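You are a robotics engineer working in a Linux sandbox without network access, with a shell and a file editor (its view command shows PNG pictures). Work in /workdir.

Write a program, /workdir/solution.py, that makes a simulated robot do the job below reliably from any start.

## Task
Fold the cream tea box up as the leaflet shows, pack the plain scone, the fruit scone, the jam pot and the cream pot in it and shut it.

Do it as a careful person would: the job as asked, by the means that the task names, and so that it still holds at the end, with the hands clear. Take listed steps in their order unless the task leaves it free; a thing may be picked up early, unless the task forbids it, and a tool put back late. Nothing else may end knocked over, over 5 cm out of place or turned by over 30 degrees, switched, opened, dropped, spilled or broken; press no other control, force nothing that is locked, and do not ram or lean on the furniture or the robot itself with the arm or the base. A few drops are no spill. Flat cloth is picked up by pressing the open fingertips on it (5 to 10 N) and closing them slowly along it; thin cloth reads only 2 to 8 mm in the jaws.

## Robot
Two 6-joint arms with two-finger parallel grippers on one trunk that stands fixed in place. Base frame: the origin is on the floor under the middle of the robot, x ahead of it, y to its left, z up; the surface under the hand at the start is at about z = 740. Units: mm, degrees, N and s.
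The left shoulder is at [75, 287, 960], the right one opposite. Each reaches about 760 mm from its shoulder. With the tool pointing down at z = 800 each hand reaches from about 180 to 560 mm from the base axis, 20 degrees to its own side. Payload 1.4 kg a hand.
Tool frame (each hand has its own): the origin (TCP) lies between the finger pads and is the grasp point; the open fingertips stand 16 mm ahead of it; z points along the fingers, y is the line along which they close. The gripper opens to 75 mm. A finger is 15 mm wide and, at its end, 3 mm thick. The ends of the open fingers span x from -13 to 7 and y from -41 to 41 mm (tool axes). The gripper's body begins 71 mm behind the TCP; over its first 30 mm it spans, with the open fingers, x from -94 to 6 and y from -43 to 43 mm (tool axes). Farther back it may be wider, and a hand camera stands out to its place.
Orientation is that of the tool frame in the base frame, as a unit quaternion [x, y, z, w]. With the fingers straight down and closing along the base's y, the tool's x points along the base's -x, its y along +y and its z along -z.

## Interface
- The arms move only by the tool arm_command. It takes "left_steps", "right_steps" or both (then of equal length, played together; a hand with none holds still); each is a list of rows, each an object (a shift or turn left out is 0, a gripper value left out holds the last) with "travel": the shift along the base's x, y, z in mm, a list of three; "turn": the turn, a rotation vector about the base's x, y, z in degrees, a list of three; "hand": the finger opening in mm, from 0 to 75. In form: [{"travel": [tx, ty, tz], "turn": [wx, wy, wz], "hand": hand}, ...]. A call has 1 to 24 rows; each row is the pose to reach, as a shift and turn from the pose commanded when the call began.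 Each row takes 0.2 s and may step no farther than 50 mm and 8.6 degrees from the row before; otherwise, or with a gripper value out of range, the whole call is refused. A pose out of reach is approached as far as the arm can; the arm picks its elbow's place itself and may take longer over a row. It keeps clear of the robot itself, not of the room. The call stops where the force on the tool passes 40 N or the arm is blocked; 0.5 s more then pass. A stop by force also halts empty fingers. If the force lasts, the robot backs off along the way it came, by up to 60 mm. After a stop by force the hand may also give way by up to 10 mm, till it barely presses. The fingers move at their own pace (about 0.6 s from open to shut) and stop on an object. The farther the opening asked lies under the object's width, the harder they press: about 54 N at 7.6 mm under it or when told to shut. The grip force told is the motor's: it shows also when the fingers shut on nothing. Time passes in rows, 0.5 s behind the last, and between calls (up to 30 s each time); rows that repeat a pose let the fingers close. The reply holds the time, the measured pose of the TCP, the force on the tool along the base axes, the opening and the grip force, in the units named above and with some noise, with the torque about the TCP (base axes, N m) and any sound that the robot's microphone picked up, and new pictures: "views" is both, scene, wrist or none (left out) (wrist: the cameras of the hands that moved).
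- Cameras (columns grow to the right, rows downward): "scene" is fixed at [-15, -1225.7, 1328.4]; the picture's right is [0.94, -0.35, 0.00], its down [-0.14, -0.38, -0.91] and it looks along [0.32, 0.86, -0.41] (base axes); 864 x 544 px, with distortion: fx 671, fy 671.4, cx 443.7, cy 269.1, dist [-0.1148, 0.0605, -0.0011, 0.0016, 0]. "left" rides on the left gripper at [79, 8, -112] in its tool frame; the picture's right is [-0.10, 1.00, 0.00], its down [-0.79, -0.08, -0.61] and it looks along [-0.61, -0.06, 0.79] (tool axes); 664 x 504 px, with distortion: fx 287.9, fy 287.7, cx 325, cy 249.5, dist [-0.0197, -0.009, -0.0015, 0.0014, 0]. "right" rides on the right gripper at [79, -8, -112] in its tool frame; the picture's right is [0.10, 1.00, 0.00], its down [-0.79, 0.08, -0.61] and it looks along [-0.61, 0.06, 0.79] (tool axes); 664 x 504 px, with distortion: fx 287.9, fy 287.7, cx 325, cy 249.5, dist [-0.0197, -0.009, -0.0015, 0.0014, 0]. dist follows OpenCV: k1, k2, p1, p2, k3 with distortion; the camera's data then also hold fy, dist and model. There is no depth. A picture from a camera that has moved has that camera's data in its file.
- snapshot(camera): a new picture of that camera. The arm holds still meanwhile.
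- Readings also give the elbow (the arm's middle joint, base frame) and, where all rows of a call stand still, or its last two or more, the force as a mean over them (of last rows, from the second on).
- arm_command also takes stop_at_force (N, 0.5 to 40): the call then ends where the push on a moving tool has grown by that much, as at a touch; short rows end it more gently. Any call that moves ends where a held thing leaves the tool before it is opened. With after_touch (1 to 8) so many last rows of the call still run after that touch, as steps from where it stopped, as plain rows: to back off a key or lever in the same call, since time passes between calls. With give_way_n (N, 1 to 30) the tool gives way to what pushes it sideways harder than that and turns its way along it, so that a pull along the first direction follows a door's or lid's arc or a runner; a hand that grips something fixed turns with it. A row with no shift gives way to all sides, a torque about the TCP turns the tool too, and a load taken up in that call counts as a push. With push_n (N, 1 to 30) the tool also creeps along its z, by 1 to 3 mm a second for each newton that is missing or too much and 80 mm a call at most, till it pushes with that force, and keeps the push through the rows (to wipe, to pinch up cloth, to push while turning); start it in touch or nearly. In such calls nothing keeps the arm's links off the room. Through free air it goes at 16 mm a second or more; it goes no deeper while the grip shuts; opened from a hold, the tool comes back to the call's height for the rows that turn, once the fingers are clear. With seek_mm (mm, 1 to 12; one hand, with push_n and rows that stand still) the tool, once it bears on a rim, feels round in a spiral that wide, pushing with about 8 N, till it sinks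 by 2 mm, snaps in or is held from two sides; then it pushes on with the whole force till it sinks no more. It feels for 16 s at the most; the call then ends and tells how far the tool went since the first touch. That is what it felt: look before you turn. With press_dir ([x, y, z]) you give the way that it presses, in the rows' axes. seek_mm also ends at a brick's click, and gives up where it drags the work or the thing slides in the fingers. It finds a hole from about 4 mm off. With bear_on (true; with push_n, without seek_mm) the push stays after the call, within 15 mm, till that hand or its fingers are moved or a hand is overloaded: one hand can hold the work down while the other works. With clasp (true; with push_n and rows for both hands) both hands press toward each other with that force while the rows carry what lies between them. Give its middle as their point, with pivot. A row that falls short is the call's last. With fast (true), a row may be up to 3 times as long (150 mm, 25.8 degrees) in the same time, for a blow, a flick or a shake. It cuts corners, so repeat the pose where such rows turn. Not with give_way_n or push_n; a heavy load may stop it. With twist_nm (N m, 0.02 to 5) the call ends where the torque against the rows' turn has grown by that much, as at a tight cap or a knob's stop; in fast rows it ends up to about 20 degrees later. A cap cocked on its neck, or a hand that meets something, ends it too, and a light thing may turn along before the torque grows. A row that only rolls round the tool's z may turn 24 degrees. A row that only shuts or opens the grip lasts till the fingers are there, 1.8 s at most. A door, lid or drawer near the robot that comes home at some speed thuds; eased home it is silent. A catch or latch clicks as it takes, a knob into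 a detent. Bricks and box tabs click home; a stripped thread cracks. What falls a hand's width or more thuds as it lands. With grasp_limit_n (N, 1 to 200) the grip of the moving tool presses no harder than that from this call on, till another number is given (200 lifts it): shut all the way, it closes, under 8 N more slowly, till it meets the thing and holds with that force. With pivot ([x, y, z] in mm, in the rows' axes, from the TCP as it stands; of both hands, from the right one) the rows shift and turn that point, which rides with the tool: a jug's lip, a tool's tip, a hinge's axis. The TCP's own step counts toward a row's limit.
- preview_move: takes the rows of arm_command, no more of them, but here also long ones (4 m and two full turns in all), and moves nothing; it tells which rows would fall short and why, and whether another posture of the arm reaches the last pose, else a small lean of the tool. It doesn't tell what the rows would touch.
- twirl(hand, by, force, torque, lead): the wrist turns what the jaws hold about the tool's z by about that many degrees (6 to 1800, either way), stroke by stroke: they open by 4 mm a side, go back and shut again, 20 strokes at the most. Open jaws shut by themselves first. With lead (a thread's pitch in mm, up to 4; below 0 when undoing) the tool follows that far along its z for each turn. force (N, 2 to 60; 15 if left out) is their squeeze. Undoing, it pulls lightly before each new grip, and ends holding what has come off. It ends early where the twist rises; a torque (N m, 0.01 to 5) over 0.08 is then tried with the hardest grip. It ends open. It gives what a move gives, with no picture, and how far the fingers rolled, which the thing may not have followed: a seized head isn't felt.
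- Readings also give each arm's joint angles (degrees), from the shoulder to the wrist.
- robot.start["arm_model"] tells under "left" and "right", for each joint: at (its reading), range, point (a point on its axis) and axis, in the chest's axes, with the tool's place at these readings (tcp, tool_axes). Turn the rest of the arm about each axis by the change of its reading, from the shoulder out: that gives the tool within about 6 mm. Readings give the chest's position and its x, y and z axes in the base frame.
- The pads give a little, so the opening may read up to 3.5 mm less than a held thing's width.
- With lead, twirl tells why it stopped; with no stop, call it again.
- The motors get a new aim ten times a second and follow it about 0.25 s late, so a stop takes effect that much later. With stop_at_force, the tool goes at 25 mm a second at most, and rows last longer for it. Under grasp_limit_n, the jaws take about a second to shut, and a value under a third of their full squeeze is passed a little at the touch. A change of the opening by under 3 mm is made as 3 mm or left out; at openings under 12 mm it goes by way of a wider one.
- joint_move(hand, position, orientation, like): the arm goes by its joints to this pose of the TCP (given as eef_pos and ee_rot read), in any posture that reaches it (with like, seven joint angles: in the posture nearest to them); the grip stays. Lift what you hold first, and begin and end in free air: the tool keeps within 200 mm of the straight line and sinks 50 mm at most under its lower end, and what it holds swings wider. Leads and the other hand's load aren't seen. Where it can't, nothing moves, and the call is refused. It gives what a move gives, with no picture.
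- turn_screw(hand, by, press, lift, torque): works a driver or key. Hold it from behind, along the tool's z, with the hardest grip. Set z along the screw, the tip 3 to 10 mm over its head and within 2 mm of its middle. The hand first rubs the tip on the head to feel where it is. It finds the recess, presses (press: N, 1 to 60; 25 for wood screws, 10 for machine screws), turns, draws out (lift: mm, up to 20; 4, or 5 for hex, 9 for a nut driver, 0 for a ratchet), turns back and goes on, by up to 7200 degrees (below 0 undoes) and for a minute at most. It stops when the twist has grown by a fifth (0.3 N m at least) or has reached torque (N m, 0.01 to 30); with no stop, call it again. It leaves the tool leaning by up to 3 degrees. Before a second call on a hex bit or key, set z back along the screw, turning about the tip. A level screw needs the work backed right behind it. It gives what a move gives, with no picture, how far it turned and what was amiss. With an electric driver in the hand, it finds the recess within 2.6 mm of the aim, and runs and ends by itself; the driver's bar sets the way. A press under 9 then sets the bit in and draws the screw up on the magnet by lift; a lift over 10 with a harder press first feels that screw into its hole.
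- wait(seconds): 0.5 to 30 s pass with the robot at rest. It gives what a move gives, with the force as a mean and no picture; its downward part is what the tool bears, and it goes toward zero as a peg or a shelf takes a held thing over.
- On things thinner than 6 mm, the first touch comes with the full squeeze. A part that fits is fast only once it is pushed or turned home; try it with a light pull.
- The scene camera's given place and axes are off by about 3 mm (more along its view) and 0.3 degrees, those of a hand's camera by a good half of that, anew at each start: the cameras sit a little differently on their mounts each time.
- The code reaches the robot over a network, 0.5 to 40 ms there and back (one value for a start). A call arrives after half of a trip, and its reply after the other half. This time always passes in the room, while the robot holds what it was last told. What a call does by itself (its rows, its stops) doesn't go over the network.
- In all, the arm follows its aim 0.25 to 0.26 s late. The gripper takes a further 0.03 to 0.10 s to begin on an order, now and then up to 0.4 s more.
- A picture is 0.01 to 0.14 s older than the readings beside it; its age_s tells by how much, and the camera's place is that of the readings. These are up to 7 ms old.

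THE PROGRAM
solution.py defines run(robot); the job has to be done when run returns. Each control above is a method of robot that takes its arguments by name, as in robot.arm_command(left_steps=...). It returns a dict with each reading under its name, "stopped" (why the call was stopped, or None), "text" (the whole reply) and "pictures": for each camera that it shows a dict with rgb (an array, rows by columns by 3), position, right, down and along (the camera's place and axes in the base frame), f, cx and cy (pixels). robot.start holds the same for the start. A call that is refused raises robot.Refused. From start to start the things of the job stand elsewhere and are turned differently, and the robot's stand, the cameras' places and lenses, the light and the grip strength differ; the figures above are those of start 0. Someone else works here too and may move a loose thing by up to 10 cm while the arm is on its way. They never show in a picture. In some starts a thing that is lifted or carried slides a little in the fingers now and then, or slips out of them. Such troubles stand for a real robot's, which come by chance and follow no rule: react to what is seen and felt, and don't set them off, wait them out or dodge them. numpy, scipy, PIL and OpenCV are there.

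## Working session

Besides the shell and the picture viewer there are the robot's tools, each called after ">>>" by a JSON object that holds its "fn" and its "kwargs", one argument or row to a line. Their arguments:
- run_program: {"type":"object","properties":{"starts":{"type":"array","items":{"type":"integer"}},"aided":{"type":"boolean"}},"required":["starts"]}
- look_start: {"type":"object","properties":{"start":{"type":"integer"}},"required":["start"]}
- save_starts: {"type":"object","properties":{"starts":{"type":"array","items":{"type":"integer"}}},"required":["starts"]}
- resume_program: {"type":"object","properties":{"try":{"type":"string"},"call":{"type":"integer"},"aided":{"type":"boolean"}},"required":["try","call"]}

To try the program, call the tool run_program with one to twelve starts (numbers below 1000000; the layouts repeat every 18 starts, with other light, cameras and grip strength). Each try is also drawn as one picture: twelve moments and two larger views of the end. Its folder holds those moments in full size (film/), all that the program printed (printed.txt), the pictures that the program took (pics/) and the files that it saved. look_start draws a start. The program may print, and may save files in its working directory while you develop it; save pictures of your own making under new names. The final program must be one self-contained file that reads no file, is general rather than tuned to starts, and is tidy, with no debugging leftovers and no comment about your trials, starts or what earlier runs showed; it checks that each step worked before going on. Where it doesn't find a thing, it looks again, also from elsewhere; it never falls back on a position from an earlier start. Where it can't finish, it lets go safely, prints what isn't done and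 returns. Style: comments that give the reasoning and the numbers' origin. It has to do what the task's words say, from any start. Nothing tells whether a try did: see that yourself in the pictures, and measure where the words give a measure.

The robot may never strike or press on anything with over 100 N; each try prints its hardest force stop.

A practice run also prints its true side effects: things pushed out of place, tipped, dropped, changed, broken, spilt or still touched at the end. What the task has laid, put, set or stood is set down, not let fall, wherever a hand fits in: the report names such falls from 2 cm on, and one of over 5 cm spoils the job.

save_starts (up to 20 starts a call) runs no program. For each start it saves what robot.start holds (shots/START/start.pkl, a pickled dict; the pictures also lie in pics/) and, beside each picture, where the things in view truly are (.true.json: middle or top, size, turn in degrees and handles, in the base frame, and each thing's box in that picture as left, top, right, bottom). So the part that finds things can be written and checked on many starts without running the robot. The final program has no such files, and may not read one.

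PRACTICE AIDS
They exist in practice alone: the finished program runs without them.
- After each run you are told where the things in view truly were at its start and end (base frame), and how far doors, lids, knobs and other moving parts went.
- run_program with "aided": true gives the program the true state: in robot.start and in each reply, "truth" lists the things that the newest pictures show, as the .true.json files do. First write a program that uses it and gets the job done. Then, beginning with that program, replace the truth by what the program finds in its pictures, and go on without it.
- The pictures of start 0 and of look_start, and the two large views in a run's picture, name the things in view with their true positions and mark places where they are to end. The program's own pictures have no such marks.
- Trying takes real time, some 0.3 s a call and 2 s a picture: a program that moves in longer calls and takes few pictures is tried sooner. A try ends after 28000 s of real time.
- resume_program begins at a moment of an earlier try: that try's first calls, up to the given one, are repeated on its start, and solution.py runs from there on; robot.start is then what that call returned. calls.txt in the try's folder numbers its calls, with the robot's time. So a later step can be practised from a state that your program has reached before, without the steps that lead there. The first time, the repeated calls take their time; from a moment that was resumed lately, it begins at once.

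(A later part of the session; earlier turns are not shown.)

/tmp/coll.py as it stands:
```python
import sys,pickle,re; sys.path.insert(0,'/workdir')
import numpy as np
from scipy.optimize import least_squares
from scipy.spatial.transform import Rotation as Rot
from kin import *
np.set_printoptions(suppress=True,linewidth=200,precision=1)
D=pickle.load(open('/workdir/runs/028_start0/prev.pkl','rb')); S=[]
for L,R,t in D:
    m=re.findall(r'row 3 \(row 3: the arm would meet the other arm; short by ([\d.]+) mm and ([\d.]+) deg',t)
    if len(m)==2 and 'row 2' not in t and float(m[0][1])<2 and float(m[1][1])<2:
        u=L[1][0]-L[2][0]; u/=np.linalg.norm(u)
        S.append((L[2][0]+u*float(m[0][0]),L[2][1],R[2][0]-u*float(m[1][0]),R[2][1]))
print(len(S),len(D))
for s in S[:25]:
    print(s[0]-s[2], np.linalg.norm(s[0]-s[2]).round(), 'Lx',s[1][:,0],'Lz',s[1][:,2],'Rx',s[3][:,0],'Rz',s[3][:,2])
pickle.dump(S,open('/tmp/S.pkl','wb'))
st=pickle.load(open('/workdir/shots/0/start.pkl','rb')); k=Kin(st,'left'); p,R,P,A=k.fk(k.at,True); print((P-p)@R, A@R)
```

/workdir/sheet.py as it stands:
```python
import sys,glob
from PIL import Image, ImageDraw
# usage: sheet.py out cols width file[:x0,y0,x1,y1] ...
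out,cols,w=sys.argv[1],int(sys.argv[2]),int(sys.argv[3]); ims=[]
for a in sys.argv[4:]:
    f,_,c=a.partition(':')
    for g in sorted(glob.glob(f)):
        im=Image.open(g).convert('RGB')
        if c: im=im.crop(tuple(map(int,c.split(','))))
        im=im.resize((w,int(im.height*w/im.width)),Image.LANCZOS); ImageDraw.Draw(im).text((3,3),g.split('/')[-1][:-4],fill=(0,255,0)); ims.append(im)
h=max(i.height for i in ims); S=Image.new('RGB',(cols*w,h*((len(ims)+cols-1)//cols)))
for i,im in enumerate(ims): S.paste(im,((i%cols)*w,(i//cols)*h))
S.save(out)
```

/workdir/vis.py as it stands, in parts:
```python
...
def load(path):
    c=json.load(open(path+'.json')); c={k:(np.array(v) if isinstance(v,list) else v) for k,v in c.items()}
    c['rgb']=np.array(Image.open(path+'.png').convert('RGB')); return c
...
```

```bash
cd /workdir; cat src/c_fold.py
```

```text
# ---------------------------------------------------------------- folding

EAR = 70


def stance(hand, across, tilt=0, lean=0, toe=0):
    """Tool axes in the box frame. The jaws close along `across`. The tool's top goes `lean` degrees toward its
    camera, which sits on the hand's own side or toward the robot, and `tilt` degrees the way of `across`;
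    `toe` turns the camera's side away from it."""
    R = DOWN if abs(across[1]) > 0.5 else turn(Z, -90 * SIGN[hand]) @ DOWN
    return (turn(np.cross(Z, across), tilt) @ turn(np.cross(across, R[:, 0]), toe)
            @ turn(np.cross(Z, R[:, 0]), lean) @ R)


def corner(R, side=None, width=0):
    """The lowest point of the pad on that side, in the tool frame; the tip is 13 mm wide."""
    return vec(np.clip(40 * -R[2, 0], -6, 7), 0 if side is None else np.sign(R[:, 1] @ side) * width / 2, TIP[2])


def on_lid(wall, lid, r=168, off=0):
    """A point on the lid's outer face, r from its crease, for these angles of the back wall and the lid."""
    (c, s), (cw, sw) = cos_sin(wall + lid), cos_sin(wall)
    return vec(0, -89, CARD / 2) + 43.2 * vec(0, -cw, sw) + r * vec(0, -c, s) - (CARD / 2 + off) * vec(0, s, c)


class Folder(Body):
    """Works the card. Places, axes and forces are given in the frame of the box."""

    def place(self, hand, spot, R, point=TIP, width=None, force=None):
        """The command that puts a point of the tool on a spot, where it pushes with a force."""
        pose = self.box.tool(spot, R, point, width)
        return pose if force is None else self.arms[hand].pushing(pose, self.box.R @ force, point)

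    def where(self, hand, point=TIP):
        return self.box.local(self.arms[hand].pose.at(point))

    def rise(self, *hands, height=None):
        height = self.SAFE if height is None else height
        now = {h: self.arms[h].pose for h in hands}
        self.move({h: p.shifted(Z * max(5, height - p.at(TIP)[2])) for h, p in now.items()}, step=20)

    def over(self, hand, spot, lean=31):
        """The pose from which the shut fingers come down to hold a spot of flat card."""
        R = stance(hand, X, 0, lean)
        return self.place(hand, vec(*spot, CARD)[:3] + 27 * Z, R, corner(R), 0)

    def hold(self, hand, spot, lean=31, force=28):
        """Press the card down, with the force set by the reading, well short of the arm's stop at 40 N."""
        R = stance(hand, X, 0, lean)
        spot, point, asked = vec(*spot, CARD)[:3], corner(R), force - 12
        on = self.place(hand, spot, R, point)
        self.move({hand: [on, self.place(hand, spot, R, point, force=-asked * Z)]}, rest=1)
        asked += force - self.arms[hand].force[2]
        self.move({hand: self.place(hand, spot, R, point, force=-asked * Z)})
        self.lift_off = {hand: [on, on.shifted(12 * Z)]}

    def let_go(self, **options):
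        self.move(self.lift_off, **options)
        self.rise(*HANDS)

    def touch(self, hand, pose, force=7):
        """Lower a hand to a pose on the table; gives the height to add for that force. Past the table's edge: -5."""
        arm = self.arms[hand]
        self.move({hand: pose.shifted(9 * Z)}, rest=2)
        free = arm.force[2]
        for z in np.arange(0, -9, -2.5):
            self.move({hand: pose.shifted(z * Z)}, step=5, rest=2)
            if arm.force[2] - free > 4:
                return z + (arm.force[2] - free - force) / 1.6
        return -5

    def peel(self):
        """Start the far side's crease. Nothing can get under flat card, and a pad that bears on an edge lifts only
        2 or 3 N before it slips. So the far side is held down and the near edge lifted: a lever of 211 mm."""
        hand, held, edge, length, width, push = 'right', (104, 55), vec(-127, -20, 0), 211, 45, 5.5

        def at(angle, tilt, force=push, z=5, off=0):
            R, (c, s) = stance(hand, -X, tilt, 25, 22), cos_sin(angle)
            along, normal = Z * s - X * c, Z * c + X * s
            return self.place(hand, edge + X * length + along * (length + off) + Z * (floor + z), R,
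                              corner(R, -X, width), width, normal * min(1.3, angle / 8, force) - along * force)

        floor = 0
        self.travel({'left': self.over('left', held), hand: at(0, 9, 0, 30, 6)})
        self.hold('left', held)
        floor = self.touch(hand, at(0, 9, 0, 0, 6))
        # The first pass, with the edge on the very tip, holds to about 33 degrees. It leaves the edge a little
        # in the air, so that a later pass gets further under it.
        for end, tilt in ((27, 9), (44, 15)):
            self.move({hand: [at(0, tilt, 0, 15, 8), at(0, tilt, 0, 0, 6)]})
            self.move({hand: [at(0, tilt, push * k, 0) for k in (0, 0.5, 1)]}, rest=1)
            # The tip sticks to the table short of the edge until it is nearly unloaded, so the start is slow.
            self.move({hand: at(0, tilt, z=12)}, step=1.5)
            self.move({hand: [at(a, tilt) for a in np.linspace(5, end, 6)]}, step=9)
            self.wait(3)
            self.say('peeled', hand)
            self.move({hand: [at(0.7 * end, tilt), at(0.45 * end, tilt, push / 2), at(0.25 * end, tilt, 0, off=18)]},
                      step=18)
        self.let_go(step=4)

    def sweep(self, hand, held, hinge, out, length, start, end, press=0, lean=33, dwell=10, width=60, away=31, inset=12):
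        """Fold a panel whose edge stands off the table: a pad bears on the edge and pushes it up and over."""
        other, stiff = OTHER[hand], 195 / length
        R = stance(hand, out, 10, lean)
        point = corner(R, out, width)
        r = length - inset
        depth = np.clip(length * cos_sin(start)[1] - 2, 5, inset)     # of the fingertip under the edge

        def at(angle, share=1.0):
            c, s = cos_sin(angle)
            along, normal = out * c + Z * s, Z * c - out * s
            if angle < 90:
                spot = hinge + out * (length * c + CARD / 2 * s) + Z * min(length * s - depth, r)
                force = stiff * (Z * np.clip((1 - 1.3 * s) / c, 0, 1) - out * np.interp(angle, (50, 90), (1.3, 1)))
            else:
                spot = hinge + r * along - normal * CARD / 2
                force = normal * (stiff * np.interp(angle, (90, 120), (1, length / r)) +
                                  np.interp(angle, (132, 143), (0, press)))
            # A crease that has been folded before is soft until it is back where it was then.
            soft = np.clip((angle - start + 10) / (0.67 * start), 0.3, 1) if start > 35 else 1
            return self.place(hand, spot, R, point, force=force * share * soft)

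        beside = at(start, 0).shifted(self.box.R @ out * 9)
        self.travel({other: self.over(other, held, away), hand: beside.shifted(30 * Z).opened(width)})
        self.hold(other, held, away)
        self.move({hand: [beside, at(start, 0), at(start + 2)]}, step=8)
        self.move({hand: [at(a) for a in np.linspace(start + 10, end, 10)]}, step=6)
        self.wait(dwell)
        self.say('held', hand, point=point)
        self.move({hand: [at(end * 0.85, 0.6), at(end * 0.7, 0.3), at(end * 0.55, 0).shifted(self.box.R @ out * 12)]})
        self.let_go()

    def wall(self, hand, side, y, lean=30):
        """The pose with the open jaws astride a side wall; shutting them sets it upright."""
        R = stance(hand, X, 0, lean)
        return self.place(hand, vec(side * 85.5, y, 17), R, corner(R), 44)

    def tip(self, hand, grasp, held, hinge, out, end=42, dwell=4, follow=1):
        """Start a crease: the other hand holds the panel flat while this one tips the rest of the box up."""
        other = OTHER[hand]
        pivot, axis = self.box.at(hinge), self.box.R @ np.cross(Z, out)

        def at(angle):
            return Pose(pivot + turn(axis, angle) @ (grasp.p - pivot), turn(axis, angle * follow) @ grasp.R)

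        self.travel({other: self.over(other, held), hand: grasp.shifted(-grasp.R[:, 2] * 45)})
        self.move({hand: grasp}, rest=1)
        self.say(f'grasp {self.grip(hand, 0, 30)}', hand)
        self.hold(other, held, force=24)
        self.move({hand: [at(a) for a in np.linspace(0, end, 7)[1:]]}, step=10)
        self.wait(dwell)
        self.move({hand: [at(0.75 * end), at(0.45 * end)]})
        self.move({hand: [at(0.35 * end), at(0.2 * end), at(0)], other: self.lift_off[other] +
                   [self.lift_off[other][-1].shifted(15 * Z)]})
        self.grip(hand, 44)
        self.move({hand: grasp.shifted(-grasp.R[:, 2] * 40)}, step=20)
        self.rise(*HANDS)

    def ears(self, hand, sides, end=142, dwell=8):
        """Turn the ears at this hand's end of the box in, with the shut fingers for a peg."""
        other, way, radius = OTHER[hand], SIGN[hand], 38

        def at(side, angle, share=1.0, off=0):
            c, s = cos_sin(angle)
            along, normal = way * Y * c - side * X * s, -way * Y * s - side * X * c
            # Pushed high up, the side wall would lean in and jam the ear on the card under it: the tip leads, low down.
            R = stance(hand, X * side, np.interp(angle, (-45, 0, 35, 80, 130), (5, 17, 17, 0, -10)), 31)
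            # The fingers' slanting edge meets the ear's top 16 mm ahead of their lowest corner.
            spot = vec(side * 85.5, way * (90.6 + min(9 * s, 25 * s)), 9) + radius * along - (CARD / 2 + 5 + off) * normal
            return self.place(hand, spot, R, corner(R), 0, normal * share * np.interp(angle, (-30, 10), (0, EAR / radius)))

        self.travel({other: self.over(other, (0, -50 * way)), hand: at(sides[0], -45, 0, 9).shifted(50 * Z)})
        self.hold(other, (0, -50 * way), force=24)
        for side in sides:
            beside = at(side, -45, 0, 9)
            self.move({hand: [beside.shifted(43 * Z), beside]}, step=25)
            for part in ((-30, -10, 10, 30, 50, 70, 90, 110, 130, end),):
                self.move({hand: [at(side, a) for a in part]}, step=9, rest=1)
                self.say(f'turn {part[-1]}', hand)
            self.wait(dwell)
            back = at(side, 80, 0, 5)
            self.move({hand: [at(side, 130, 0.6), at(side, 100, 0.2), back, back.shifted(40 * Z)]}, step=12)
            self.say('off', hand)
        if hand == 'left':
            self.nudge(hand, sides[-1])
        self.let_go()

    def nudge(self, hand, side):
        R = stance(hand, X, 0, 31)
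        spots = [vec(side * x, SIGN[hand] * 65, z) for x, z in ((116, 60), (116, 22), (84, 22), (110, 22), (110, 60))]
        self.move({hand: [self.place(hand, spot, R, corner(R), 0) for spot in spots[:3]]}, step=14, rest=1)
        self.say('nudge', hand)
        self.move({hand: [self.place(hand, spot, R, corner(R), 0) for spot in spots[3:]]}, step=14)

    def roll(self, start, reach=27):
        """Raise the front wall and roll the inner wall over and down: the inner finger leads the inner wall round,
        while the outer one comes to stand behind the front wall, so that shutting the jaws drives the tabs home."""
        hand = 'left'

        def ray(angle):
            return vec(0, *cos_sin(angle))

        def pose(spot, tilt, width, force):
            R = stance(hand, Y, tilt)
            return self.place(hand, spot, R, vec(0, -width / 2 - 1.5, TIP[2]), width, force)

        def raising(angle, share=1.0):
            tilt = np.interp(angle, (30, 90), (35, 25))
            edge = vec(0, 89, CARD / 2) + 89.4 * ray(angle)
            # The finger's back, which tapers by 10 degrees, bears on the edge 12 mm above the tip.
            back = ray(100 - tilt)
            spot = edge - 12 * back + 2.8 * ray(10 - tilt)
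            return pose(spot, tilt, np.interp(angle, (50, 90), (0, 50)), ray(190 - tilt) * np.interp(angle, (20, 60), (5, 3)) * share)

        def rolling(angle):
            tilt = np.interp(angle, (60, 90, 135), (25, 20, 8))
            crease = vec(0, 89, 44.3) + 6.7 * ray(90 + min(90, 0.8 * angle))
            spot = crease + reach * ray(90 + angle) + 2.8 * ray(angle)
            # The outer finger passes the top of the front wall 10 mm off, then closes in on it.
            behind = np.interp(angle, (90, 118), (101, 92))
            width = min(50, (behind - spot[1]) / cos_sin(tilt)[0] - 1.5) if angle > 60 else 50
            return pose(spot, tilt, width, -ray(angle) * 195 / reach * (1, angle < 90, 1))

        beside = raising(start, 0).shifted(self.box.R @ Y * 14)
        self.travel({'right': self.over('right', (0, -55)), hand: beside.shifted(35 * Z)})
        self.hold('right', (0, -55))
        self.move({hand: [beside, raising(start, 0)]}, step=8)
        self.move({hand: [raising(a) for a in np.linspace(start, 50, 4)]}, step=8)
        self.move({hand: [raising(a) for a in np.linspace(62, 90, 6)]}, step=8)
        self.say('raised', hand)
        self.move({hand: [rolling(a) for a in range(0, 91, 15)]}, step=5)
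        self.say('level', hand)
        # The jaws answer sooner than the arm, so each opening is given one row late.
        self.move({hand: [rolling(min(a, 135)).opened(rolling(a - 7.5).w) for a in np.arange(97.5, 143, 7.5)]})
        self.say('rolled', hand, 'right')
        # The tabs are longer than the wall is high: the inner wall swings in a little raised, then is drawn down.
        def astride(z, width=None, y=85.6):
            return self.place(hand, vec(0, y, z), DOWN, width=width)

        self.move({hand: [astride(18, 29, 79), astride(9, 29, 79)]}, step=4, rest=1)
        self.say('deep', hand, 'right')
        self.move({hand: astride(9, 22, 82)})
        for limit in (15, 30, 200):
            self.say(f'squeeze {limit} {self.grip(hand, 0, limit)}', hand)
        if self.arms[hand].width > 11:
            for k in range(3):
                self.move({hand: [self.place(hand, vec(0, 84, 10), stance(hand, Y, t)) for t in (8, -8, 0)]}, rest=1)
                self.say('rock', hand)
        self.move({hand: astride(5)})
        self.say('down', hand)
        self.move({hand: astride(12)})
        self.grip(hand, 50)
        self.say('open', hand)
        self.let_go()

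    def lift_lid(self, end=58):
        hand, pivot = 'right', vec(0, -89, CARD / 2)

        def at(angle, off=0):
            R = stance(hand, X, 0, 30 - 0.5 * angle)
            return self.place(hand, pivot + turn(-X, angle) @ vec(-79.5, -135, 14) - off * R[:, 2], R)

        self.travel({'left': self.over('left', (0, 20)), hand: at(0, 45).opened(40)})
        self.move({hand: at(0)}, rest=1)
        self.say(f'grasp {self.grip(hand, 0, 20)}', hand)
        self.hold('left', (0, 20), force=20)
        self.move({hand: [at(a) for a in np.linspace(0, end, 6)[1:]]}, step=14)
        self.wait(3)
        self.say('lifted', hand)
        self.move({hand: [at(0.75 * end), at(0.45 * end)]}, step=14)
        self.grip(hand, 30)
        self.move({hand: at(0.45 * end, 50)}, step=20)
        self.say('let go', hand)

    def behind_lid(self, wall, lid, width=0, r=148, off=0, force=None):
        """The right hand with its front finger on the lid's outer face, or under its edge while the lid lies low."""
        tilt = np.interp(wall + lid, (35, 75), (55, 30))
        off += 20 * cos_sin(max(0, 100 - tilt - wall - lid))[1]
        return self.place('right', on_lid(wall, lid, r, off), stance('right', -Y, tilt), vec(0, width / 2 + 3, TIP[2]),
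                          width, force)

    def raise_lid(self):
        self.travel({'right': self.behind_lid(8, 0, r=195)}, right=TABLE + 150)
        up = [(8, 0), (20, 2), (35, 5), (50, 7), (65, 9), (80, 10), (90, 12), (90, 20)]
        self.move({'right': [self.behind_lid(*a) for a in up]}, step=16)
        self.wait(5)
        self.say('up', 'right')
        self.move({'right': [self.behind_lid(80, 10), self.behind_lid(60, 5), self.behind_lid(45, 0, off=20)]}, step=22)
        self.move(self.lift_off, step=8)

    def shut(self, wall):
        R = stance('left', Y, 22)

        def guide(y, z, force=0):
            return self.place('left', vec(0, y, z), R, vec(0, -3, TIP[2]), 0, -Y * force)

        low = max(5, wall - 10)
        start = self.behind_lid(low, 0, r=200)
        above = self.place('right', vec(0, on_lid(low, 0, 210)[1] - 15, 215), stance('right', -Y, 10), width=0)
        self.travel({'right': above, 'left': guide(100, 60)}, right=TABLE + 215)
        self.move({'right': start}, step=40, twist=8)
        self.move({'right': self.behind_lid(low, 0), 'left': [guide(100, 25), guide(92, 25)]})
        self.move({'right': [self.behind_lid(a, a / 7) for a in np.linspace(low, 70, 4)] +
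                   [self.behind_lid(80, 11, 40), self.behind_lid(90, 12, 75), self.behind_lid(90, 30, 75)]}, step=16)
        self.say('upright', *HANDS)
        self.move({'right': [self.behind_lid(90, 45, 75, 115), self.behind_lid(90, 58, 75, 66, force=-2 * Z)],
                   'left': [guide(112, 50)]})
        self.say('slid', *HANDS)
        self.move({'right': self.behind_lid(86, 78, 75, 66, force=vec(0, 1, -2.5))}, step=5, rest=1)
        self.say('low', *HANDS)
        self.move({'right': self.behind_lid(86, 78, 75, 66, force=vec(0, 3.5, -3.5)), 'left': guide(76, 50, 3.5)}, step=6, rest=2)
        self.say('flap in', *HANDS)
        self.shot('scene', 'left')
        self.move({'right': self.behind_lid(87, 86, 75, 66, force=vec(0, 3.5, -7))}, step=3, rest=2)
        self.say('entered', *HANDS)
        self.move({'right': self.behind_lid(87, 86, 75, 66, force=vec(0, 0, -7)), 'left': guide(105, 60)}, rest=1)
        self.say('guide off', *HANDS)
        self.move({'right': self.behind_lid(90, 90, 75, 66, force=vec(0, 0, -16))}, step=4, rest=1)
        self.say('home', *HANDS)
        self.wait(12)
        self.move({'right': [self.behind_lid(90, 90, 75, 64), self.behind_lid(90, 90, 75, 58, 50)]}, step=8)

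    def slide(self, goal):
        """Draw the flat blank to a pose, with the shut fingers of both hands pressed on it."""
        spots = {'left': vec(-20, 50, CARD), 'right': vec(-20, -200, CARD)}
        for _ in range(4):
            if np.linalg.norm(self.box.p - goal.p) < 6 and abs(self.box.yaw - goal.yaw) < 2:
                return
            R = {h: stance(h, X, 0, 15) for h in HANDS}
            self.travel({h: self.place(h, spots[h] + 20 * Z, R[h], corner(R[h]), 0) for h in HANDS}, left=TABLE + 25, right=TABLE + 25)
            paths = {}
            for h, arm in self.arms.items():
                point = corner(R[h])
                here, there = self.box.tool(spots[h], R[h], point), goal.tool(spots[h], R[h], point)
                # The card slides under two thirds of the pressing force, and the fingers creep on it meanwhile.
                way = there.p - here.p
                force = 5 * way / max(6, np.linalg.norm(way)) - 5 * Z
                paths[h] = [here, arm.pushing(here, -5 * Z, point), arm.pushing(there.shifted(way / 4), force, point)]
            self.move(paths, step=9, twist=2, rest=2)
            self.say('drawn', *HANDS)
            self.rise(*HANDS, height=TABLE + 25)
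            self.look()
```

```bash
cd /workdir; cat dv.py; cat vis.py; cat /tmp/pack_exp.py; cat mock.py
```

```text
# development helpers: truth-based state, logging
import sys,pickle,glob,os
exec(open('/workdir/src/a_core.py').read()); exec(open('/workdir/src/c_fold.py').read())
np.set_printoptions(suppress=True,linewidth=200,precision=1)
SHORT={'right side':'RS','left side':'LS','right front ear':'RFE','left front ear':'LFE','right back ear':'RBE','left back ear':'LBE','front wall':'FW','wall top':'WT','inner wall':'IW','back wall':'BW','lid':'LID','lid flap':'FL','right lid wing':'RW','left lid wing':'LW'}
CAL0={'left':([-0.24,0.79,-2.36,-0.66,-0.3,4.57],[0.23,1.73,11.85,1.19],[-7.68,3.35,0.75],[0.57,1.51,0.1]),
      'right':([0.73,-0.32,-0.18,0.99,1.28,-4.45],[0.51,0.86,8.73,3.98],[8.8,1.24,1.2],[0.67,0.5,1.8])}
class Spy:
    "wraps the robot, keeps the truth and all replies"
    def __init__(s,robot):
        s.r=robot; s.start=dict(robot.start); s.Refused=robot.Refused; s.T={}; s.n=0; s.log=[]; s.see(s.start); s.said=set()
        if 'arm_model' not in s.start: s.start['arm_model']=pickle.load(open('/workdir/shots/0/start.pkl','rb'))['arm_model']
    def see(s,r):
        if r.get('truth') is not None and 'clock' in r:
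            s.fresh={t['name'] for t in r['truth']}; s.T.update({t['name']:t for t in r['truth']}); s.derive()
        s.clock=r.get('clock',getattr(s,'clock',0))
    def derive(s):
        "back wall and lid angles from whichever of their neighbours is in view"
        N='cream tea box '
        if N[:-1] not in s.fresh: return
        loc=lambda n,k:s.pose().local(s.T[N+n][k])[1:]-(0,1.3)
        put=lambda n,a:(s.T.setdefault(N+n,{'axis':[-1,0,0]}).update(now=a),s.extra.add(N+n))
        s.extra=set(); hinge=None
        if N+'lid' in s.fresh: hinge=loc('lid','pivot')
        elif N+'lid flap' in s.fresh:
            v=loc('lid flap','pivot')-(-89,0); L=np.linalg.norm(v)
            lid=np.degrees(np.arccos(np.clip((L*L-43.2**2-168**2)/2/43.2/168,-1,1)))
            if N+'back wall' not in s.fresh: put('back wall',np.degrees(np.arctan2(v[1],-v[0])-np.arcsin(168*np.sin(np.radians(lid))/L))%360)
            put('lid',lid)
        if hinge is not None and N+'back wall' not in s.fresh: put('back wall',np.degrees(np.arctan2(hinge[1],-89-hinge[0])))
    extra=(); quiet=()
    def __getattr__(s,k):
        def f(**kw):
            r=getattr(s.r,k)(**kw); s.n+=1; s.see(r)
            ex=[l for l in r['text'].split('\n') if l and not l.startswith(('left_','right_','chest','clock','every row','left joints','right joints','pic'))]
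            if ex and k!='snapshot': print('   !',s.n,k,str(ex)[:260])
            return r
        return f
    def pose(s):
        b=s.T['cream tea box']; c=b['centre']; yaw=b['yaw']%360-180
        for n,sg in (('cream tea box back wall',-1),('cream tea box front wall',1)):
            if n in s.fresh:
                a=s.T[n]['axis']; yaw=np.clip(np.degrees(np.arctan2(sg*a[1],sg*a[0])),yaw-.5,yaw+.5)
        return Pose((c[0],c[1],740),turn(Z,yaw))
    def ang(s,k):
        t=s.T.get('cream tea box '+[a for a,b in SHORT.items() if b==k][0]); return t['now'] if t else 0
    def state(s):
        if 'cream tea box' not in s.T: return ''
        b=s.T['cream tea box']; p=s.pose()
        return f"box{p.p[:2]} {p.yaw:.1f}"+(f" z{b['centre'][2]:.0f} tilt{b['tilt']}" if b['tilt'] or b['centre'][2]>742.5 else '')+' '+' '.join(f"{v}={s.ang(v):.0f}"+('' if 'cream tea box '+k in s.fresh else '~' if 'cream tea box '+k in s.extra else '?') for k,v in SHORT.items() if abs(s.ang(v))>1.5 and not (v in s.quiet and abs(s.ang(v)-90)<4))
class Dev(Folder):
    def __init__(s,robot):
        Body.__init__(s,Spy(robot)); s.spy=s.robot
        for h,a in s.arms.items():
            dq,sag,base,tool=CAL0[h]; a.fault[:13]=np.r_[dq,np.array(sag)*.1,np.array(base)]; a.finger=tool[2]
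        s.look()
    def look(s): s.box=s.spy.pose(); return s.box
    def say(s,tag,*hands,point=TIP):
        print(s.spy.n,f'{s.spy.clock:.0f}s',tag,*[f"{h[0].upper()}{s.where(h,point)} F{s.arms[h].force@s.box.R} w{s.arms[h].width}" for h in hands],s.spy.state())
    def shot(s,*cams):
        for c in cams: s.robot.snapshot(camera=c)
    def place(s,hand,spot,R,point=TIP,width=None,force=None):
        p=Folder.place(s,hand,spot,R,point,width,force)
        if force is not None: p.nominal=(s.box.tool(spot,R,point,width),s.box.R@force)
        return p
    def move(s,goals,**kw):
        if type(s.spy.r).__name__=='Mock':
            for h,g in goals.items():
                g=g[-1] if isinstance(g,list) else g; n=getattr(g,'nominal',None)
                s.spy.r.actual[h]=n and (s.arms[h].as_read(n[0]),-n[1]+3*Z)
        return Folder.move(s,goals,**kw)
import numpy as np, cv2, json
from PIL import Image
from scipy.spatial.transform import Rotation as Rot
def load(path):
    c=json.load(open(path+'.json')); c={k:(np.array(v) if isinstance(v,list) else v) for k,v in c.items()}
    c['rgb']=np.array(Image.open(path+'.png').convert('RGB')); return c
def camR(c):
    M=np.array([c['right'],c['down'],c['along']]).T
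    u,_,v=np.linalg.svd(M); return u@v
def projc(c,Q):
    x=Q[...,0]/Q[...,2]; y=Q[...,1]/Q[...,2]; k1,k2,p1,p2,k3=c['dist']; r2=x*x+y*y
    f=1+k1*r2+k2*r2*r2+k3*r2**3
    xd=x*f+2*p1*x*y+p2*(r2+2*x*x); yd=y*f+p1*(r2+2*y*y)+2*p2*x*y
    return np.stack([c['f']*xd+c['cx'],c['fy']*yd+c['cy']],-1)
def proj(c,P,R=None,t=None):
    R=camR(c) if R is None else R; t=c['position'] if t is None else t
    return projc(c,(np.asarray(P,float)-t)@R)
def rect(c,centre,yaw,xr=(-140,140),yr=(-350,200),res=3,z=742.7,R=None,t=None):
    X,Y=np.meshgrid(np.arange(xr[1],xr[0],-1/res),np.arange(yr[1],yr[0],-1/res),indexing='ij')
    a=np.radians(yaw)
    P=np.stack([centre[0]+X*np.cos(a)-Y*np.sin(a),centre[1]+X*np.sin(a)+Y*np.cos(a),z+0*X],-1)
    uv=proj(c,P,R,t).astype(np.float32)
    return cv2.remap(c['rgb'],uv[...,0],uv[...,1],cv2.INTER_CUBIC)

from scipy.optimize import least_squares
HALF=[(0,178.4),(29,178.4),(29,181.2),(63,181.2),(63,178.4),(78,178.4),(81.5,138.7),(81.5,132),(85.2,132),(85.2,89),(86,86),(86.4,139.8),(116,139.8),(125,122),(125,85.6),(127,85.6),(127,-85.6),(125,-85.6),(125,-118),(116,-135.6),(86.4,-135.6),(86,-86),(84,-89),(84,-132.2),(79.5,-132.2),(80,-136.5),(92,-143.5),(104,-158),(113,-177),(113,-282.5),(79.5,-295),(79.5,-300.2),(75,-300.2),(63,-334.3),(0,-334.3)]
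def outline(half=None):
    half=HALF if half is None else half
    return np.array(half[1:-1]+[(-x,y) for x,y in half[-2:0:-1]],float)
def toworld(P,centre,yaw,z=742.7):
    a=np.radians(yaw); P=np.asarray(P,float)
    return np.stack([centre[0]+P[...,0]*np.cos(a)-P[...,1]*np.sin(a),centre[1]+P[...,0]*np.sin(a)+P[...,1]*np.cos(a),z+0*P[...,0]],-1)
def cardness(rgb):
    f=cv2.GaussianBlur(rgb.astype(np.float32),(0,0),0.7)
    return np.log(f[...,2]+8), (f[...,2]+3)/(f[...,0]+3), f
def samples(poly,step=4):
    P=[];N=[]
    for a,b in zip(poly,np.roll(poly,-1,0)):
        L=np.linalg.norm(b-a)
        if L<8: continue
        d=(b-a)/L; n=np.array([-d[1],d[0]])
        m=(a+b)/2
        if 83.5<=abs(m[0])<=86.5 and abs(d[0])<0.1: continue
        for s in np.arange(2.5,L-2,step): P.append(a+s*d); N.append(n)
    return np.array(P),np.array(N)
def fitcam(c,centre,yaw,R=None,t=None,ranges=(40,25,15,8,5,3,3),half=None):
    R=camR(c) if R is None else R; t=np.array(c['position'] if t is None else t,float)
    R0=R.copy();t0=t.copy()
    P,N=samples(outline(half)); W=toworld(P,centre,yaw); W2=toworld(P+N,centre,yaw); D=toworld(P+np.c_[N[:,1],-N[:,0]],centre,yaw)
    lb,ratio,f=cardness(c['rgb']); H,Wd=lb.shape
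    dark=cv2.dilate((f.max(2)<70).astype(np.uint8),np.ones((3,3)))
    dark=cv2.dilate(cv2.morphologyEx(dark,cv2.MORPH_OPEN,np.ones((9,9))),np.ones((7,7)))
    for rg in ranges:
        Q=(W-t)@R; uv=proj(c,W,R,t); tn=proj(c,D,R,t)-uv; n=np.c_[-tn[:,1],tn[:,0]]; n/=np.linalg.norm(n,axis=1)[:,None]
        n*=np.sign(((proj(c,W2,R,t)-uv)*n).sum(1))[:,None]
        ok=(Q[:,2]>20)&(np.abs(Q[:,:2]/Q[:,2:]).max(1)<1.4)&(uv[:,0]>3)&(uv[:,0]<Wd-4)&(uv[:,1]>3)&(uv[:,1]<H-4)
        s=np.arange(-rg-1,rg+1.1,0.5); S=(uv[:,None]+s[None,:,None]*n[:,None]).astype(np.float32)
        S[~ok]=0
        g=lambda im: cv2.remap(im.astype(np.float32),S[...,0],S[...,1],cv2.INTER_LINEAR,borderMode=cv2.BORDER_REPLICATE)
        b=g(f[...,2]); dk=g(dark); rt=g(ratio)
        G=(b[:,:-4]-b[:,4:])/(b[:,:-4]+20)*(dk[:,2:-2]<0.1)*(rt[:,:-4]>0.6)
        G2=(b[:,:-4]-b[:,4:])*(G>0.1)
        k=G2.argmax(1); i=np.arange(len(k)); ok&=(G[i,k]>0.12)&(k>0)&(k<G.shape[1]-1)
        kk=np.clip(k,1,G.shape[1]-2); a0,a1,a2=G2[i,kk-1],G2[i,kk],G2[i,kk+1]
        off=s[2:-2][kk]+0.5*np.clip(0.5*(a0-a2)/(a0-2*a1+a2-1e-6),-1,1)
        tgt=uv+off[:,None]*n
        def res(x):
            RR=Rot.from_rotvec(x[:3]/300).as_matrix()@R
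            e=((proj(c,W[ok],RR,t+x[3:])-tgt[ok])*n[ok]).sum(1)
            pr=np.r_[np.degrees(Rot.from_matrix(RR@R0.T).as_rotvec())/5,(t+x[3:]-t0)/12]*min(rg/6,3)*0.5
            return np.r_[e,pr]
        o=least_squares(res,np.zeros(6),loss='cauchy',f_scale=max(rg/6,0.5))
        R=Rot.from_rotvec(o.x[:3]/300).as_matrix()@R; t=t+o.x[3:]
    e=o.fun[:-6]
    fitcam.last=(W[ok],tgt[ok],n[ok],e)
    return R,t,(np.abs(e)<1).sum(),len(e),np.median(np.abs(e))
def run(robot):
    exec(open('/workdir/dv.py').read(),globals())
    d=Dev(robot); A=lambda k,m=0:max(m,d.spy.ang(k)); real=type(robot).__name__!='Mock'; d.spy.quiet='RS LS RFE LFE RBE LBE FW WT IW RW LW'.split()
    L=d.arms['left']
    if real:
        d.note(d.robot.arm_command(left_steps=[{'travel':[0,0,z]} for z in (10,20,40,60,80,90)])); d.wait(0.5); L.command=L.reading
    d.move({'right':d.arms['right'].aim.shifted(vec(0,-90,0))},step=30)
    items={'plain scone':('left',(447,347),25,(33,33),5),'fruit scone':('left',(530,312),25,(-33,33),5),'jam pot':('right',(465,-460),20,(33,-33),12),'cream pot':('right',(380,-490),24,(-33,-33),12)}
    for name,(hand,xy,r,spot,limit) in items.items():
        arm=d.arms[hand]; lean=15
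        away=np.degrees(np.arctan2(xy[1]-300*SIGN[hand],xy[0]-60))
        R=turn(Z,away)@stance(hand,Y,0,lean); grab=Pose(vec(*xy,766),R,75)
        if name=='jam pot': d.travel({'left':Pose(vec(380,330,880),DOWN)})
        d.travel({hand:grab.shifted(55*Z)},TABLE+(225 if name=='cream pot' else 90))
        d.move({hand:grab},rest=1); w=d.grip(hand,0,limit); print(name,'grip',w,d.reply[hand+'_grip_force'],arm.pose.p)
        f0=arm.force[2]; d.move({hand:grab.shifted(55*Z).opened(None)},step=20,rest=3); print(' lifted',arm.width,arm.force,d.spy.T.get(name,{}).get('centre'))
        put=Pose(d.box.at(vec(*spot,26-5+CARD+1)),d.box.R@turn(Z,-35*SIGN[hand] if hand=='left' else 10)@stance(hand,Y,0,lean))
        if hand=='right': d.move({hand:[grab.shifted(215*Z).opened(None),put.shifted(215*Z)]},step=35,twist=8)
        d.move({hand:put.shifted(57*Z)},step=35,twist=8,rest=1); d.move({hand:put},step=10,rest=2); d.say(' down',hand)
        d.grip(hand,w+9); d.move({hand:put.shifted(65*Z)},step=20); t=d.spy.T.get(name); print(' put',t and (d.box.local(t['centre']),t['tilt']))
    d.shot('scene','left'); d.say('packed')
# kinematics-only stand-in for the robot: python3 mock.py [x y yaw]
import sys,pickle,json,runpy,numpy as np
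sys.path.insert(0,'/workdir')
from scipy.spatial.transform import Rotation as Rot
import coll
from kin import J
class Refused(Exception): pass
class Mock:
    Refused=Refused
    def __init__(s,box,start=0):
        s.start=pickle.load(open(f'/workdir/shots/{start}/start.pkl','rb')); s.t=0; s.box=box; s.actual={}
        s.P={h:(np.array(s.start[h+'_eef_pos']),Rot.from_quat(s.start[h+'_ee_rot']).as_matrix()) for h in coll.K}; s.w={h:75 for h in coll.K}; s.start['truth']=s.truth(); s.worst=[99,99,99]
    def truth(s): return [dict(name='cream tea box',centre=[s.box[0],s.box[1],741],yaw=s.box[2]+180,tilt=0)]
    def play(s,kw,real):
        H=[h for h in s.P if h+'_steps' in kw]; n=len(kw[H[0]+'_steps']); assert 1<=n<=24 and all(len(kw[h+'_steps'])==n for h in H)
        last=dict(s.P); worst=[99,99,99]; bad=''
        for i in range(n):
            g=dict(last)
            for h in H:
                r=kw[h+'_steps'][i]; g[h]=(s.P[h][0]+r.get('travel',0),Rot.from_rotvec(r.get('turn',[0,0,0]),degrees=True).as_matrix()@s.P[h][1])
                if real and 'hand' in r: s.w[h]=r['hand']; assert 0<=r['hand']<=75
                coll.W[h]=r.get('hand',s.w[h] if i==0 else coll.W[h])
            rv={h:Rot.from_matrix(g[h][1]@last[h][1].T).as_rotvec() for h in g}
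            d=max(np.linalg.norm(g[h][0]-last[h][0]) for h in g); a=np.degrees(max(np.linalg.norm(v) for v in rv.values()))
            if real and (d>50 or a>8.6): raise Refused('step')
            m=int(max(d/25,a/12))+1
            for j in range(1,m+1):
                p={h:(last[h][0]+(g[h][0]-last[h][0])*j/m,Rot.from_rotvec(rv[h]*j/m).as_matrix()@last[h][1]) for h in g}
                v=[coll.apart(p['left'],p['right']),min(coll.trunk(h,*p[h]) for h in H)+5,min(coll.margin(h,*p[h]) for h in H)]
                worst=np.minimum(worst,v)
                if not bad and min(v)<0: bad=f"row {i+1} apart/trunk/margin {np.round(v)} at "+' '.join(f'{h}{p[h][0].round()}' for h in p)
            last=g
        if real: s.P=last; s.t+=n*.2+.5; s.worst=np.minimum(s.worst,worst)
        return bad
    def reply(s,text=''):
        r=dict(stopped=None,text=text,clock=s.t,truth=s.truth(),pictures={})
        for h,(p,R) in s.P.items():
            F=[0,0,max(0,(740-(p+16*R[:,2])[2])*1.6)]
            if s.actual.get(h): a,F=s.actual[h]; p,R=a.p,a.R
            q=np.zeros(7); q[J]=coll.K[h].ik(p,R)[0]
            r.update({h+'_eef_pos':p,h+'_ee_rot':Rot.from_matrix(R).as_quat(),h+'_joint angles':q,h+'_width':s.w[h],h+'_torque':[0,0,0],h+'_contact_force':F,h+'_grip_force':0})
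        return r
    def arm_command(s,**kw): b=s.play(kw,True); return s.reply(b and 'MOCK '+b)
    def preview_move(s,**kw): b=s.play(kw,False); return dict(text=b and 'would fall short '+b,stopped=None)
    def wait(s,seconds): s.t+=seconds; return s.reply()
    def snapshot(s,camera): return s.reply()
if __name__=='__main__':
    m=Mock([float(x) for x in sys.argv[1:4]] or (443,8,-3.4)); runpy.run_path('solution.py')['run'](m); print('worst',np.round(m.worst),'time',m.t)
```

View /workdir/shots/0/pics/000_scene.png

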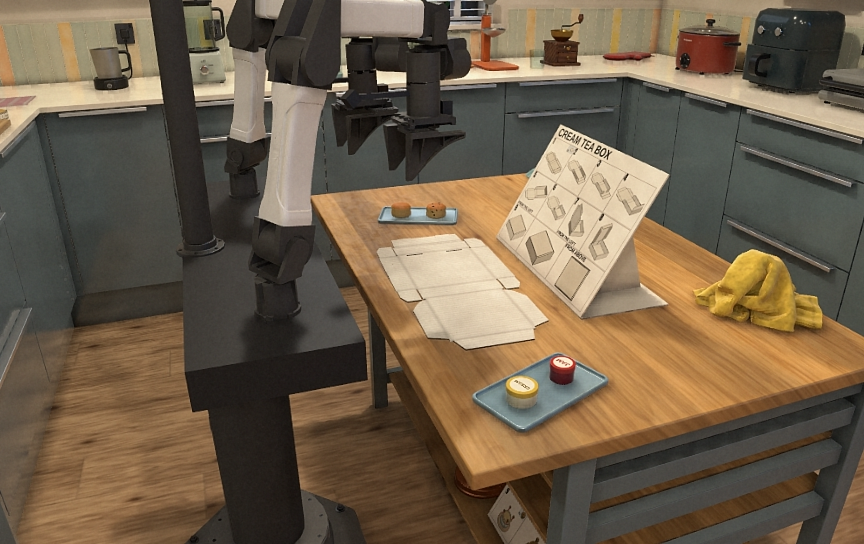

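```bash
cd /workdir; ls shots/0 shots/0/pics; cat shots/0/pics/000_scene.json; echo; cat shots/0/pics/000_left.json; echo; head -c 2500 shots/0/pics/000_scene.true.json; echo; cat /tmp/t3.py; ls runs | tail -80 | tr '\n' ' '; python3 -c "
import pickle
s=pickle.load(open('shots/0/start.pkl','rb'));print(s.keys());print({k:(v if k!='rgb' else v.shape) for k,v in s['pictures']['left'].items()})"
```

```text
shots/0:
pics
start.pkl

shots/0/pics:
000_left.json
000_left.png
000_left.true.json
000_right.json
000_right.png
000_right.true.json
000_scene.json
000_scene.png
000_scene.true.json
{"position": [-15.0, -1225.7, 1328.4], "right": [0.9378, -0.3472, 0.0], "down": [-0.1418, -0.383, -0.9128], "along": [0.3169, 0.856, -0.4084], "f": 671.0, "cx": 443.7, "cy": 269.1, "fy": 671.4, "dist": [-0.1148, 0.0605, -0.0011, 0.0016, 0], "model": "radial", "age_s": 0.083}
{"position": [180.2, 96.1, 1124.3], "right": [0.1005, 0.9949, 0.0022], "down": [0.7861, -0.0808, 0.6128], "along": [0.6099, -0.0598, -0.7902], "f": 287.9, "cx": 325.0, "cy": 249.5, "fy": 287.7, "dist": [-0.0197, -0.009, -0.0015, 0.0014, 0], "model": "radial", "age_s": 0.03}
{"time_s": 0.0, "things": [{"name": "cream tea box", "centre": [443.0, 8.0, 741.0], "size": [168.0, 178.0, 3.0], "yaw": 176.0, "tilt": 0, "foot_top_z": [740.0, 743.0], "box": [397, 248, 496, 290]}, {"name": "plain scone", "centre": [447.0, 347.0, 760.0], "size": [50.0, 49.0, 30.0], "yaw": 157.0, "tilt": 0, "foot_top_z": [745.0, 775.0], "box": [391, 203, 411, 218]}, {"name": "cream tea box inside", "top": [442.0, 6.0, 743.0], "size": [141.0, 141.0], "yaw": 176.0}, {"name": "fruit scone", "centre": [530.0, 312.0, 760.0], "size": [50.0, 49.0, 30.0], "yaw": -163.0, "tilt": 0, "foot_top_z": [745.0, 775.0], "box": [426, 203, 446, 219]}, {"name": "jam pot",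 "centre": [465.0, -460.0, 760.0], "size": [40.0, 40.0, 30.0], "yaw": 110.0, "tilt": 0, "foot_top_z": [745.0, 775.0], "box": [549, 355, 576, 385]}, {"name": "cream pot", "centre": [380.0, -490.0, 759.0], "size": [48.0, 48.0, 28.0], "yaw": 110.0, "tilt": 0, "foot_top_z": [745.0, 773.0], "box": [506, 376, 539, 409]}, {"name": "cream tea box right back ear", "centre": [330.0, -95.0, 741.0], "handles": [[333.0, -114.0, 741.0]], "moves": "turns", "axis": [-1.0, 0.06, 0.0], "pivot": [331.0, -71.0, 741.0], "now": 0.0, "shut_open": [90.0, 0.0], "box": [397, 288, 422, 302]}, {"name": "cream tea box right lid wing", "centre": [333.0, -205.0, 741.0], "handles": [[322.0, -214.0, 741.0]], "moves": "turns", "axis": [0.06, 1.0, 0.0], "pivot": [350.0, -203.0, 741.0], "now": 0.0, "shut_open": [90.0, 0.0], "box": [413, 300, 449, 340]}, {"name": "cream tea box right front ear", "centre": [344.0, 127.0, 741.0], "handles": [[350.0, 148.0, 741.0]], "moves": "turns", "axis": [1.0, -0.06, 0.0], "pivot": [342.0, 100.0, 741.0], "now": -0.0, "shut_open": [90.0, 0.0], "box": [376, 247, 396, 258]}, {"name": "cream tea box right side", "centre": [337.0, 15.0, 741.0], "moves": "turns", "axis": [0.06, 1.0, 0.0], "pivot": [359.0, 13.0, 741.0], "now": 0.0, "shut_open": [90.0, 0.0], "box": [379, 256, 417, 292]}, {"name": "cream tea box lid", "centre": [429.0, -208.0, 741.0], "moves": "turns", "axis": [-1.0, 0.06, 0.0], "pivot": [434.0, -124.0, 741.0], "now": 0.0, "shut_open": [90.0, 0.0], "box": [424, 288, 536, 342]}, {"name": "cream tea box back wall", "centre": [436.0, -103.0, 741.0], "moves": "turns", "axis": [-1.0, 0.06, 0.0], "pivot": [437.0, -81.0, 741.0], "now": -0.0, "shut_open": [90.0, 0.0], "box": [417, 280, 504, 300]}, {"name": "cream tea box front wall", "centre": [450.0, 118.0, 741.0], "moves":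 "turns", "axis": [1.0, -0.06, 0.0], "p
import sys,pickle,os; sys.path.insert(0,'/workdir')
from vis import *
from kin import *
np.set_printoptions(suppress=True,linewidth=200,precision=2)
F=pickle.load(open('/tmp/fits.pkl','rb'))
for run,s,cen,yaw in (('003_start0',0,(443,8),-3.6),('003_start1',1,(393,63),-4.0)):
  st=pickle.load(open(f'/workdir/shots/{s}/start.pkl','rb'))
  log=pickle.load(open(f'/workdir/runs/{run}/log.pkl','rb'))
  for h in('left','right'):
    k=Kin(st,h); D=[]; prev=None
    for i,l in enumerate(log):
      r=l['reply']; q=np.array(r[h+'_joint angles'])[J]
      if (run,i,h) in F and F[run,i,h][2]>100:
        c=r['pictures'][h]; R,t,a=F[run,i,h]; R,t,*_=fitcam(c,cen,yaw,R,t,(3,3)); W,tg,n,e=fitcam.last; g=np.abs(e)<1.2
        p=np.array(r[h+'_eef_pos']); Rt=Rot.from_quat(r[h+'_ee_rot']).as_matrix()
        pf,Rf,P,A=k.fk(q,True)
        D.append(dict(c=c,W=W[g],tg=tg[g],n=n[g],q=q,P=P,A=A,p=p,Rt=Rt,sg=np.sign(q-prev),R=R,t=t,Rc=camR(c)))
      prev=q
    def pose(x,d,use):
        P,A=d['P'],d['A']; dq=np.radians(x[:6]).copy()
        com=[(P[1]+P[2])/2,(P[2]+P[3])/2,P[3],P[4],d['p']+d['Rt']@[-44,0,-90]]; ms=[1.2,1.0,.4,.4,.7]; link=[1,2,3,4,5]
        tau=np.array([sum(m*np.cross(c-P[j],[0,0,-9.81e-3])@A[j] for c,m,l in zip(com,ms,link) if l>=j) for j in range(6)])
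        if 'sag' in use: dq[1:5]+=np.radians(x[6:10])*tau[1:5]*0.1
        if 'back' in use: dq+=np.radians(x[10:16])*d['sg']*0.3
        c=d['c']; w=dq@A; dR=Rot.from_rotvec(w).as_matrix()
        dp=(dq[:,None]*np.cross(A,d['p']-P)).sum(0)
        if 'base' in use: dp=dp+x[16:19]
        if 'tool' in use: dp=dp+d['Rt']@x[19:22]
        if 'len' in use: dp=dp+x[22]*(P[2]-P[1])/264+x[23]*(P[3]-P[2])/250
        Rc=dR@d['Rc']
        if 'cam' in use: Rc=Rc@Rot.from_rotvec(np.radians(x[24:27])*0.1).as_matrix()
        return Rc,d['p']+dp+dR@(c['position']-d['p'])
    for use in (['tool','cam'],['tool','cam','sag'],['tool','cam','base'],['tool','cam','base','sag'],['tool','cam','base','sag','back'],['tool','cam','base','sag','back','len']):
        def res(x):
            out=[]
            for d in D:
                R,t=pose(x,d,use); out.append(((proj(d['c'],d['W'],R,t)-d['tg'])*d['n']).sum(1))
            return np.r_[np.concatenate(out),x*0.7]
        o=least_squares(res,np.zeros(27))
        E=[]
        for d in D:
            R,t=pose(o.x,d,use); loc=d['Rc'].T@(d['p']-d['c']['position']); E.append(R@loc+t-(d['R']@loc+d['t']))
        print(run,h,use,'rms px',round(np.sqrt((o.fun**2).mean()),2),'tcp rms',np.std(E,0))
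        if len(use) in(2,4,6): print('     dq',o.x[:6],'sag',o.x[6:10],'back',o.x[10:16]*.3,'base',o.x[16:19],'tool',o.x[19:22],'len',o.x[22:24],'cam',o.x[24:]*.1)
002_start0 003_start0 003_start1 004_start0 005_start0 006_start0 007_start0 008_start0 009_start0 010_start0 011_start0 012_start0 013_start0 014_start0 015_start0 016_start0 017_start0 018_start0 019_start0 020_start0 021_start0 022_start0 023_start0 024_start0 025_start0 026_start0 027_start0 028_start0 029_start0 030_start0 031_start0 032_start0 033_start0 034_start0 035_start0 036_start0 037_start0 038_start0 039_start0 040_start0 041_start0 042_start0 043_start0 044_start0 045_start0 046_start0 047_start0 048_start0 049_start0 050_start0 051_start0 052_start0 053_start0 054_start0 055_start0 056_start0 057_start0 058_start0 059_start0 060_start0 061_start0 062_start0 063_start0 064_start0 065_start0 066_start0 067_start0 068_start0 069_start0 070_start0 dict_keys(['stopped', 'text', 'clock', 'left_eef_pos', 'left_ee_rot', 'left_contact_force', 'left_torque', 'left_width', 'left_grip_force', 'left_joint angles', 'left_elbow', 'right_eef_pos', 'right_ee_rot', 'right_contact_force', 'right_torque', 'right_width', 'right_grip_force', 'right_joint angles', 'right_elbow', 'chest position', 'chest axes', 'pictures', 'arm_model'])
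{'position': array([ 180.2,   96.1, 1124.3]), 'right': array([0.1005, 0.9949, 0.0022]), 'down': array([ 0.7861, -0.0808,  0.6128]), 'along': array([ 0.6099, -0.0598, -0.7902]), 'f': 287.9, 'cx': 325.0, 'cy': 249.5, 'fy': 287.7, 'dist': array([-0.0197, -0.009 , -0.0015,  0.0014,  0.    ]), 'model': 'radial', 'age_s': 0.03, 'rgb': (504, 664, 3)}
```

```bash
cd /workdir; for r in runs/*; do n=$(ls $r/pics 2>/dev/null | grep -c 'png$'); echo -n "$(basename $r):$n "; done; echo; ls runs/070_start0 runs/070_start0/pics runs/003_start0 ; python3 sheet.py /tmp/s.png 3 660 'shots/0/pics/000_left.png' 'shots/0/pics/000_right.png' 'shots/2/pics/000_left.png' 'shots/5/pics/000_right.png' 'shots/7/pics/000_left.png' 'shots/11/pics/000_right.png'
```

```text
002_start0:17 003_start0:63 003_start1:63 004_start0:15 005_start0:10 006_start0:9 007_start0:9 008_start0:7 009_start0:7 010_start0:6 011_start0:7 012_start0:5 013_start0:10 014_start0:3 015_start0:6 016_start0:3 017_start0:9 018_start0:1 019_start0:5 020_start0:5 021_start0:5 022_start0:2 023_start0:2 024_start0:3 025_start0:3 026_start0:0 027_start0:0 028_start0:3 029_start0:3 030_start0:3 031_start0:3 032_start0:3 033_start0:3 034_start0:3 035_start0:3 036_start0:3 037_start0:0 038_start0:3 039_start0:3 040_start0:3 041_start0:0 042_start0:0 043_start0:0 044_start0:0 045_start0:0 046_start0:0 047_start0:0 048_start0:0 049_start0:0 050_start0:0 051_start0:1 052_start0:0 053_start0:0 054_start0:0 055_start0:0 056_start0:1 057_start0:2 058_start0:0 059_start0:2 060_start0:2 061_start0:2 062_start0:3 063_start0:1 064_start0:2 065_start0:2 066_start0:3 067_start0:0 068_start0:0 069_start0:0 070_start0:4 
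runs/003_start0:
calls.txt
film
film.png
log.pkl
pics
printed.txt
solution.py

runs/070_start0:
calls.txt
film
film.png
pics
printed.txt
solution.py

runs/070_start0/pics:
346_scene.json
346_scene.png
347_left.json
347_left.png
356_scene.json
356_scene.png
357_left.json
357_left.png
```

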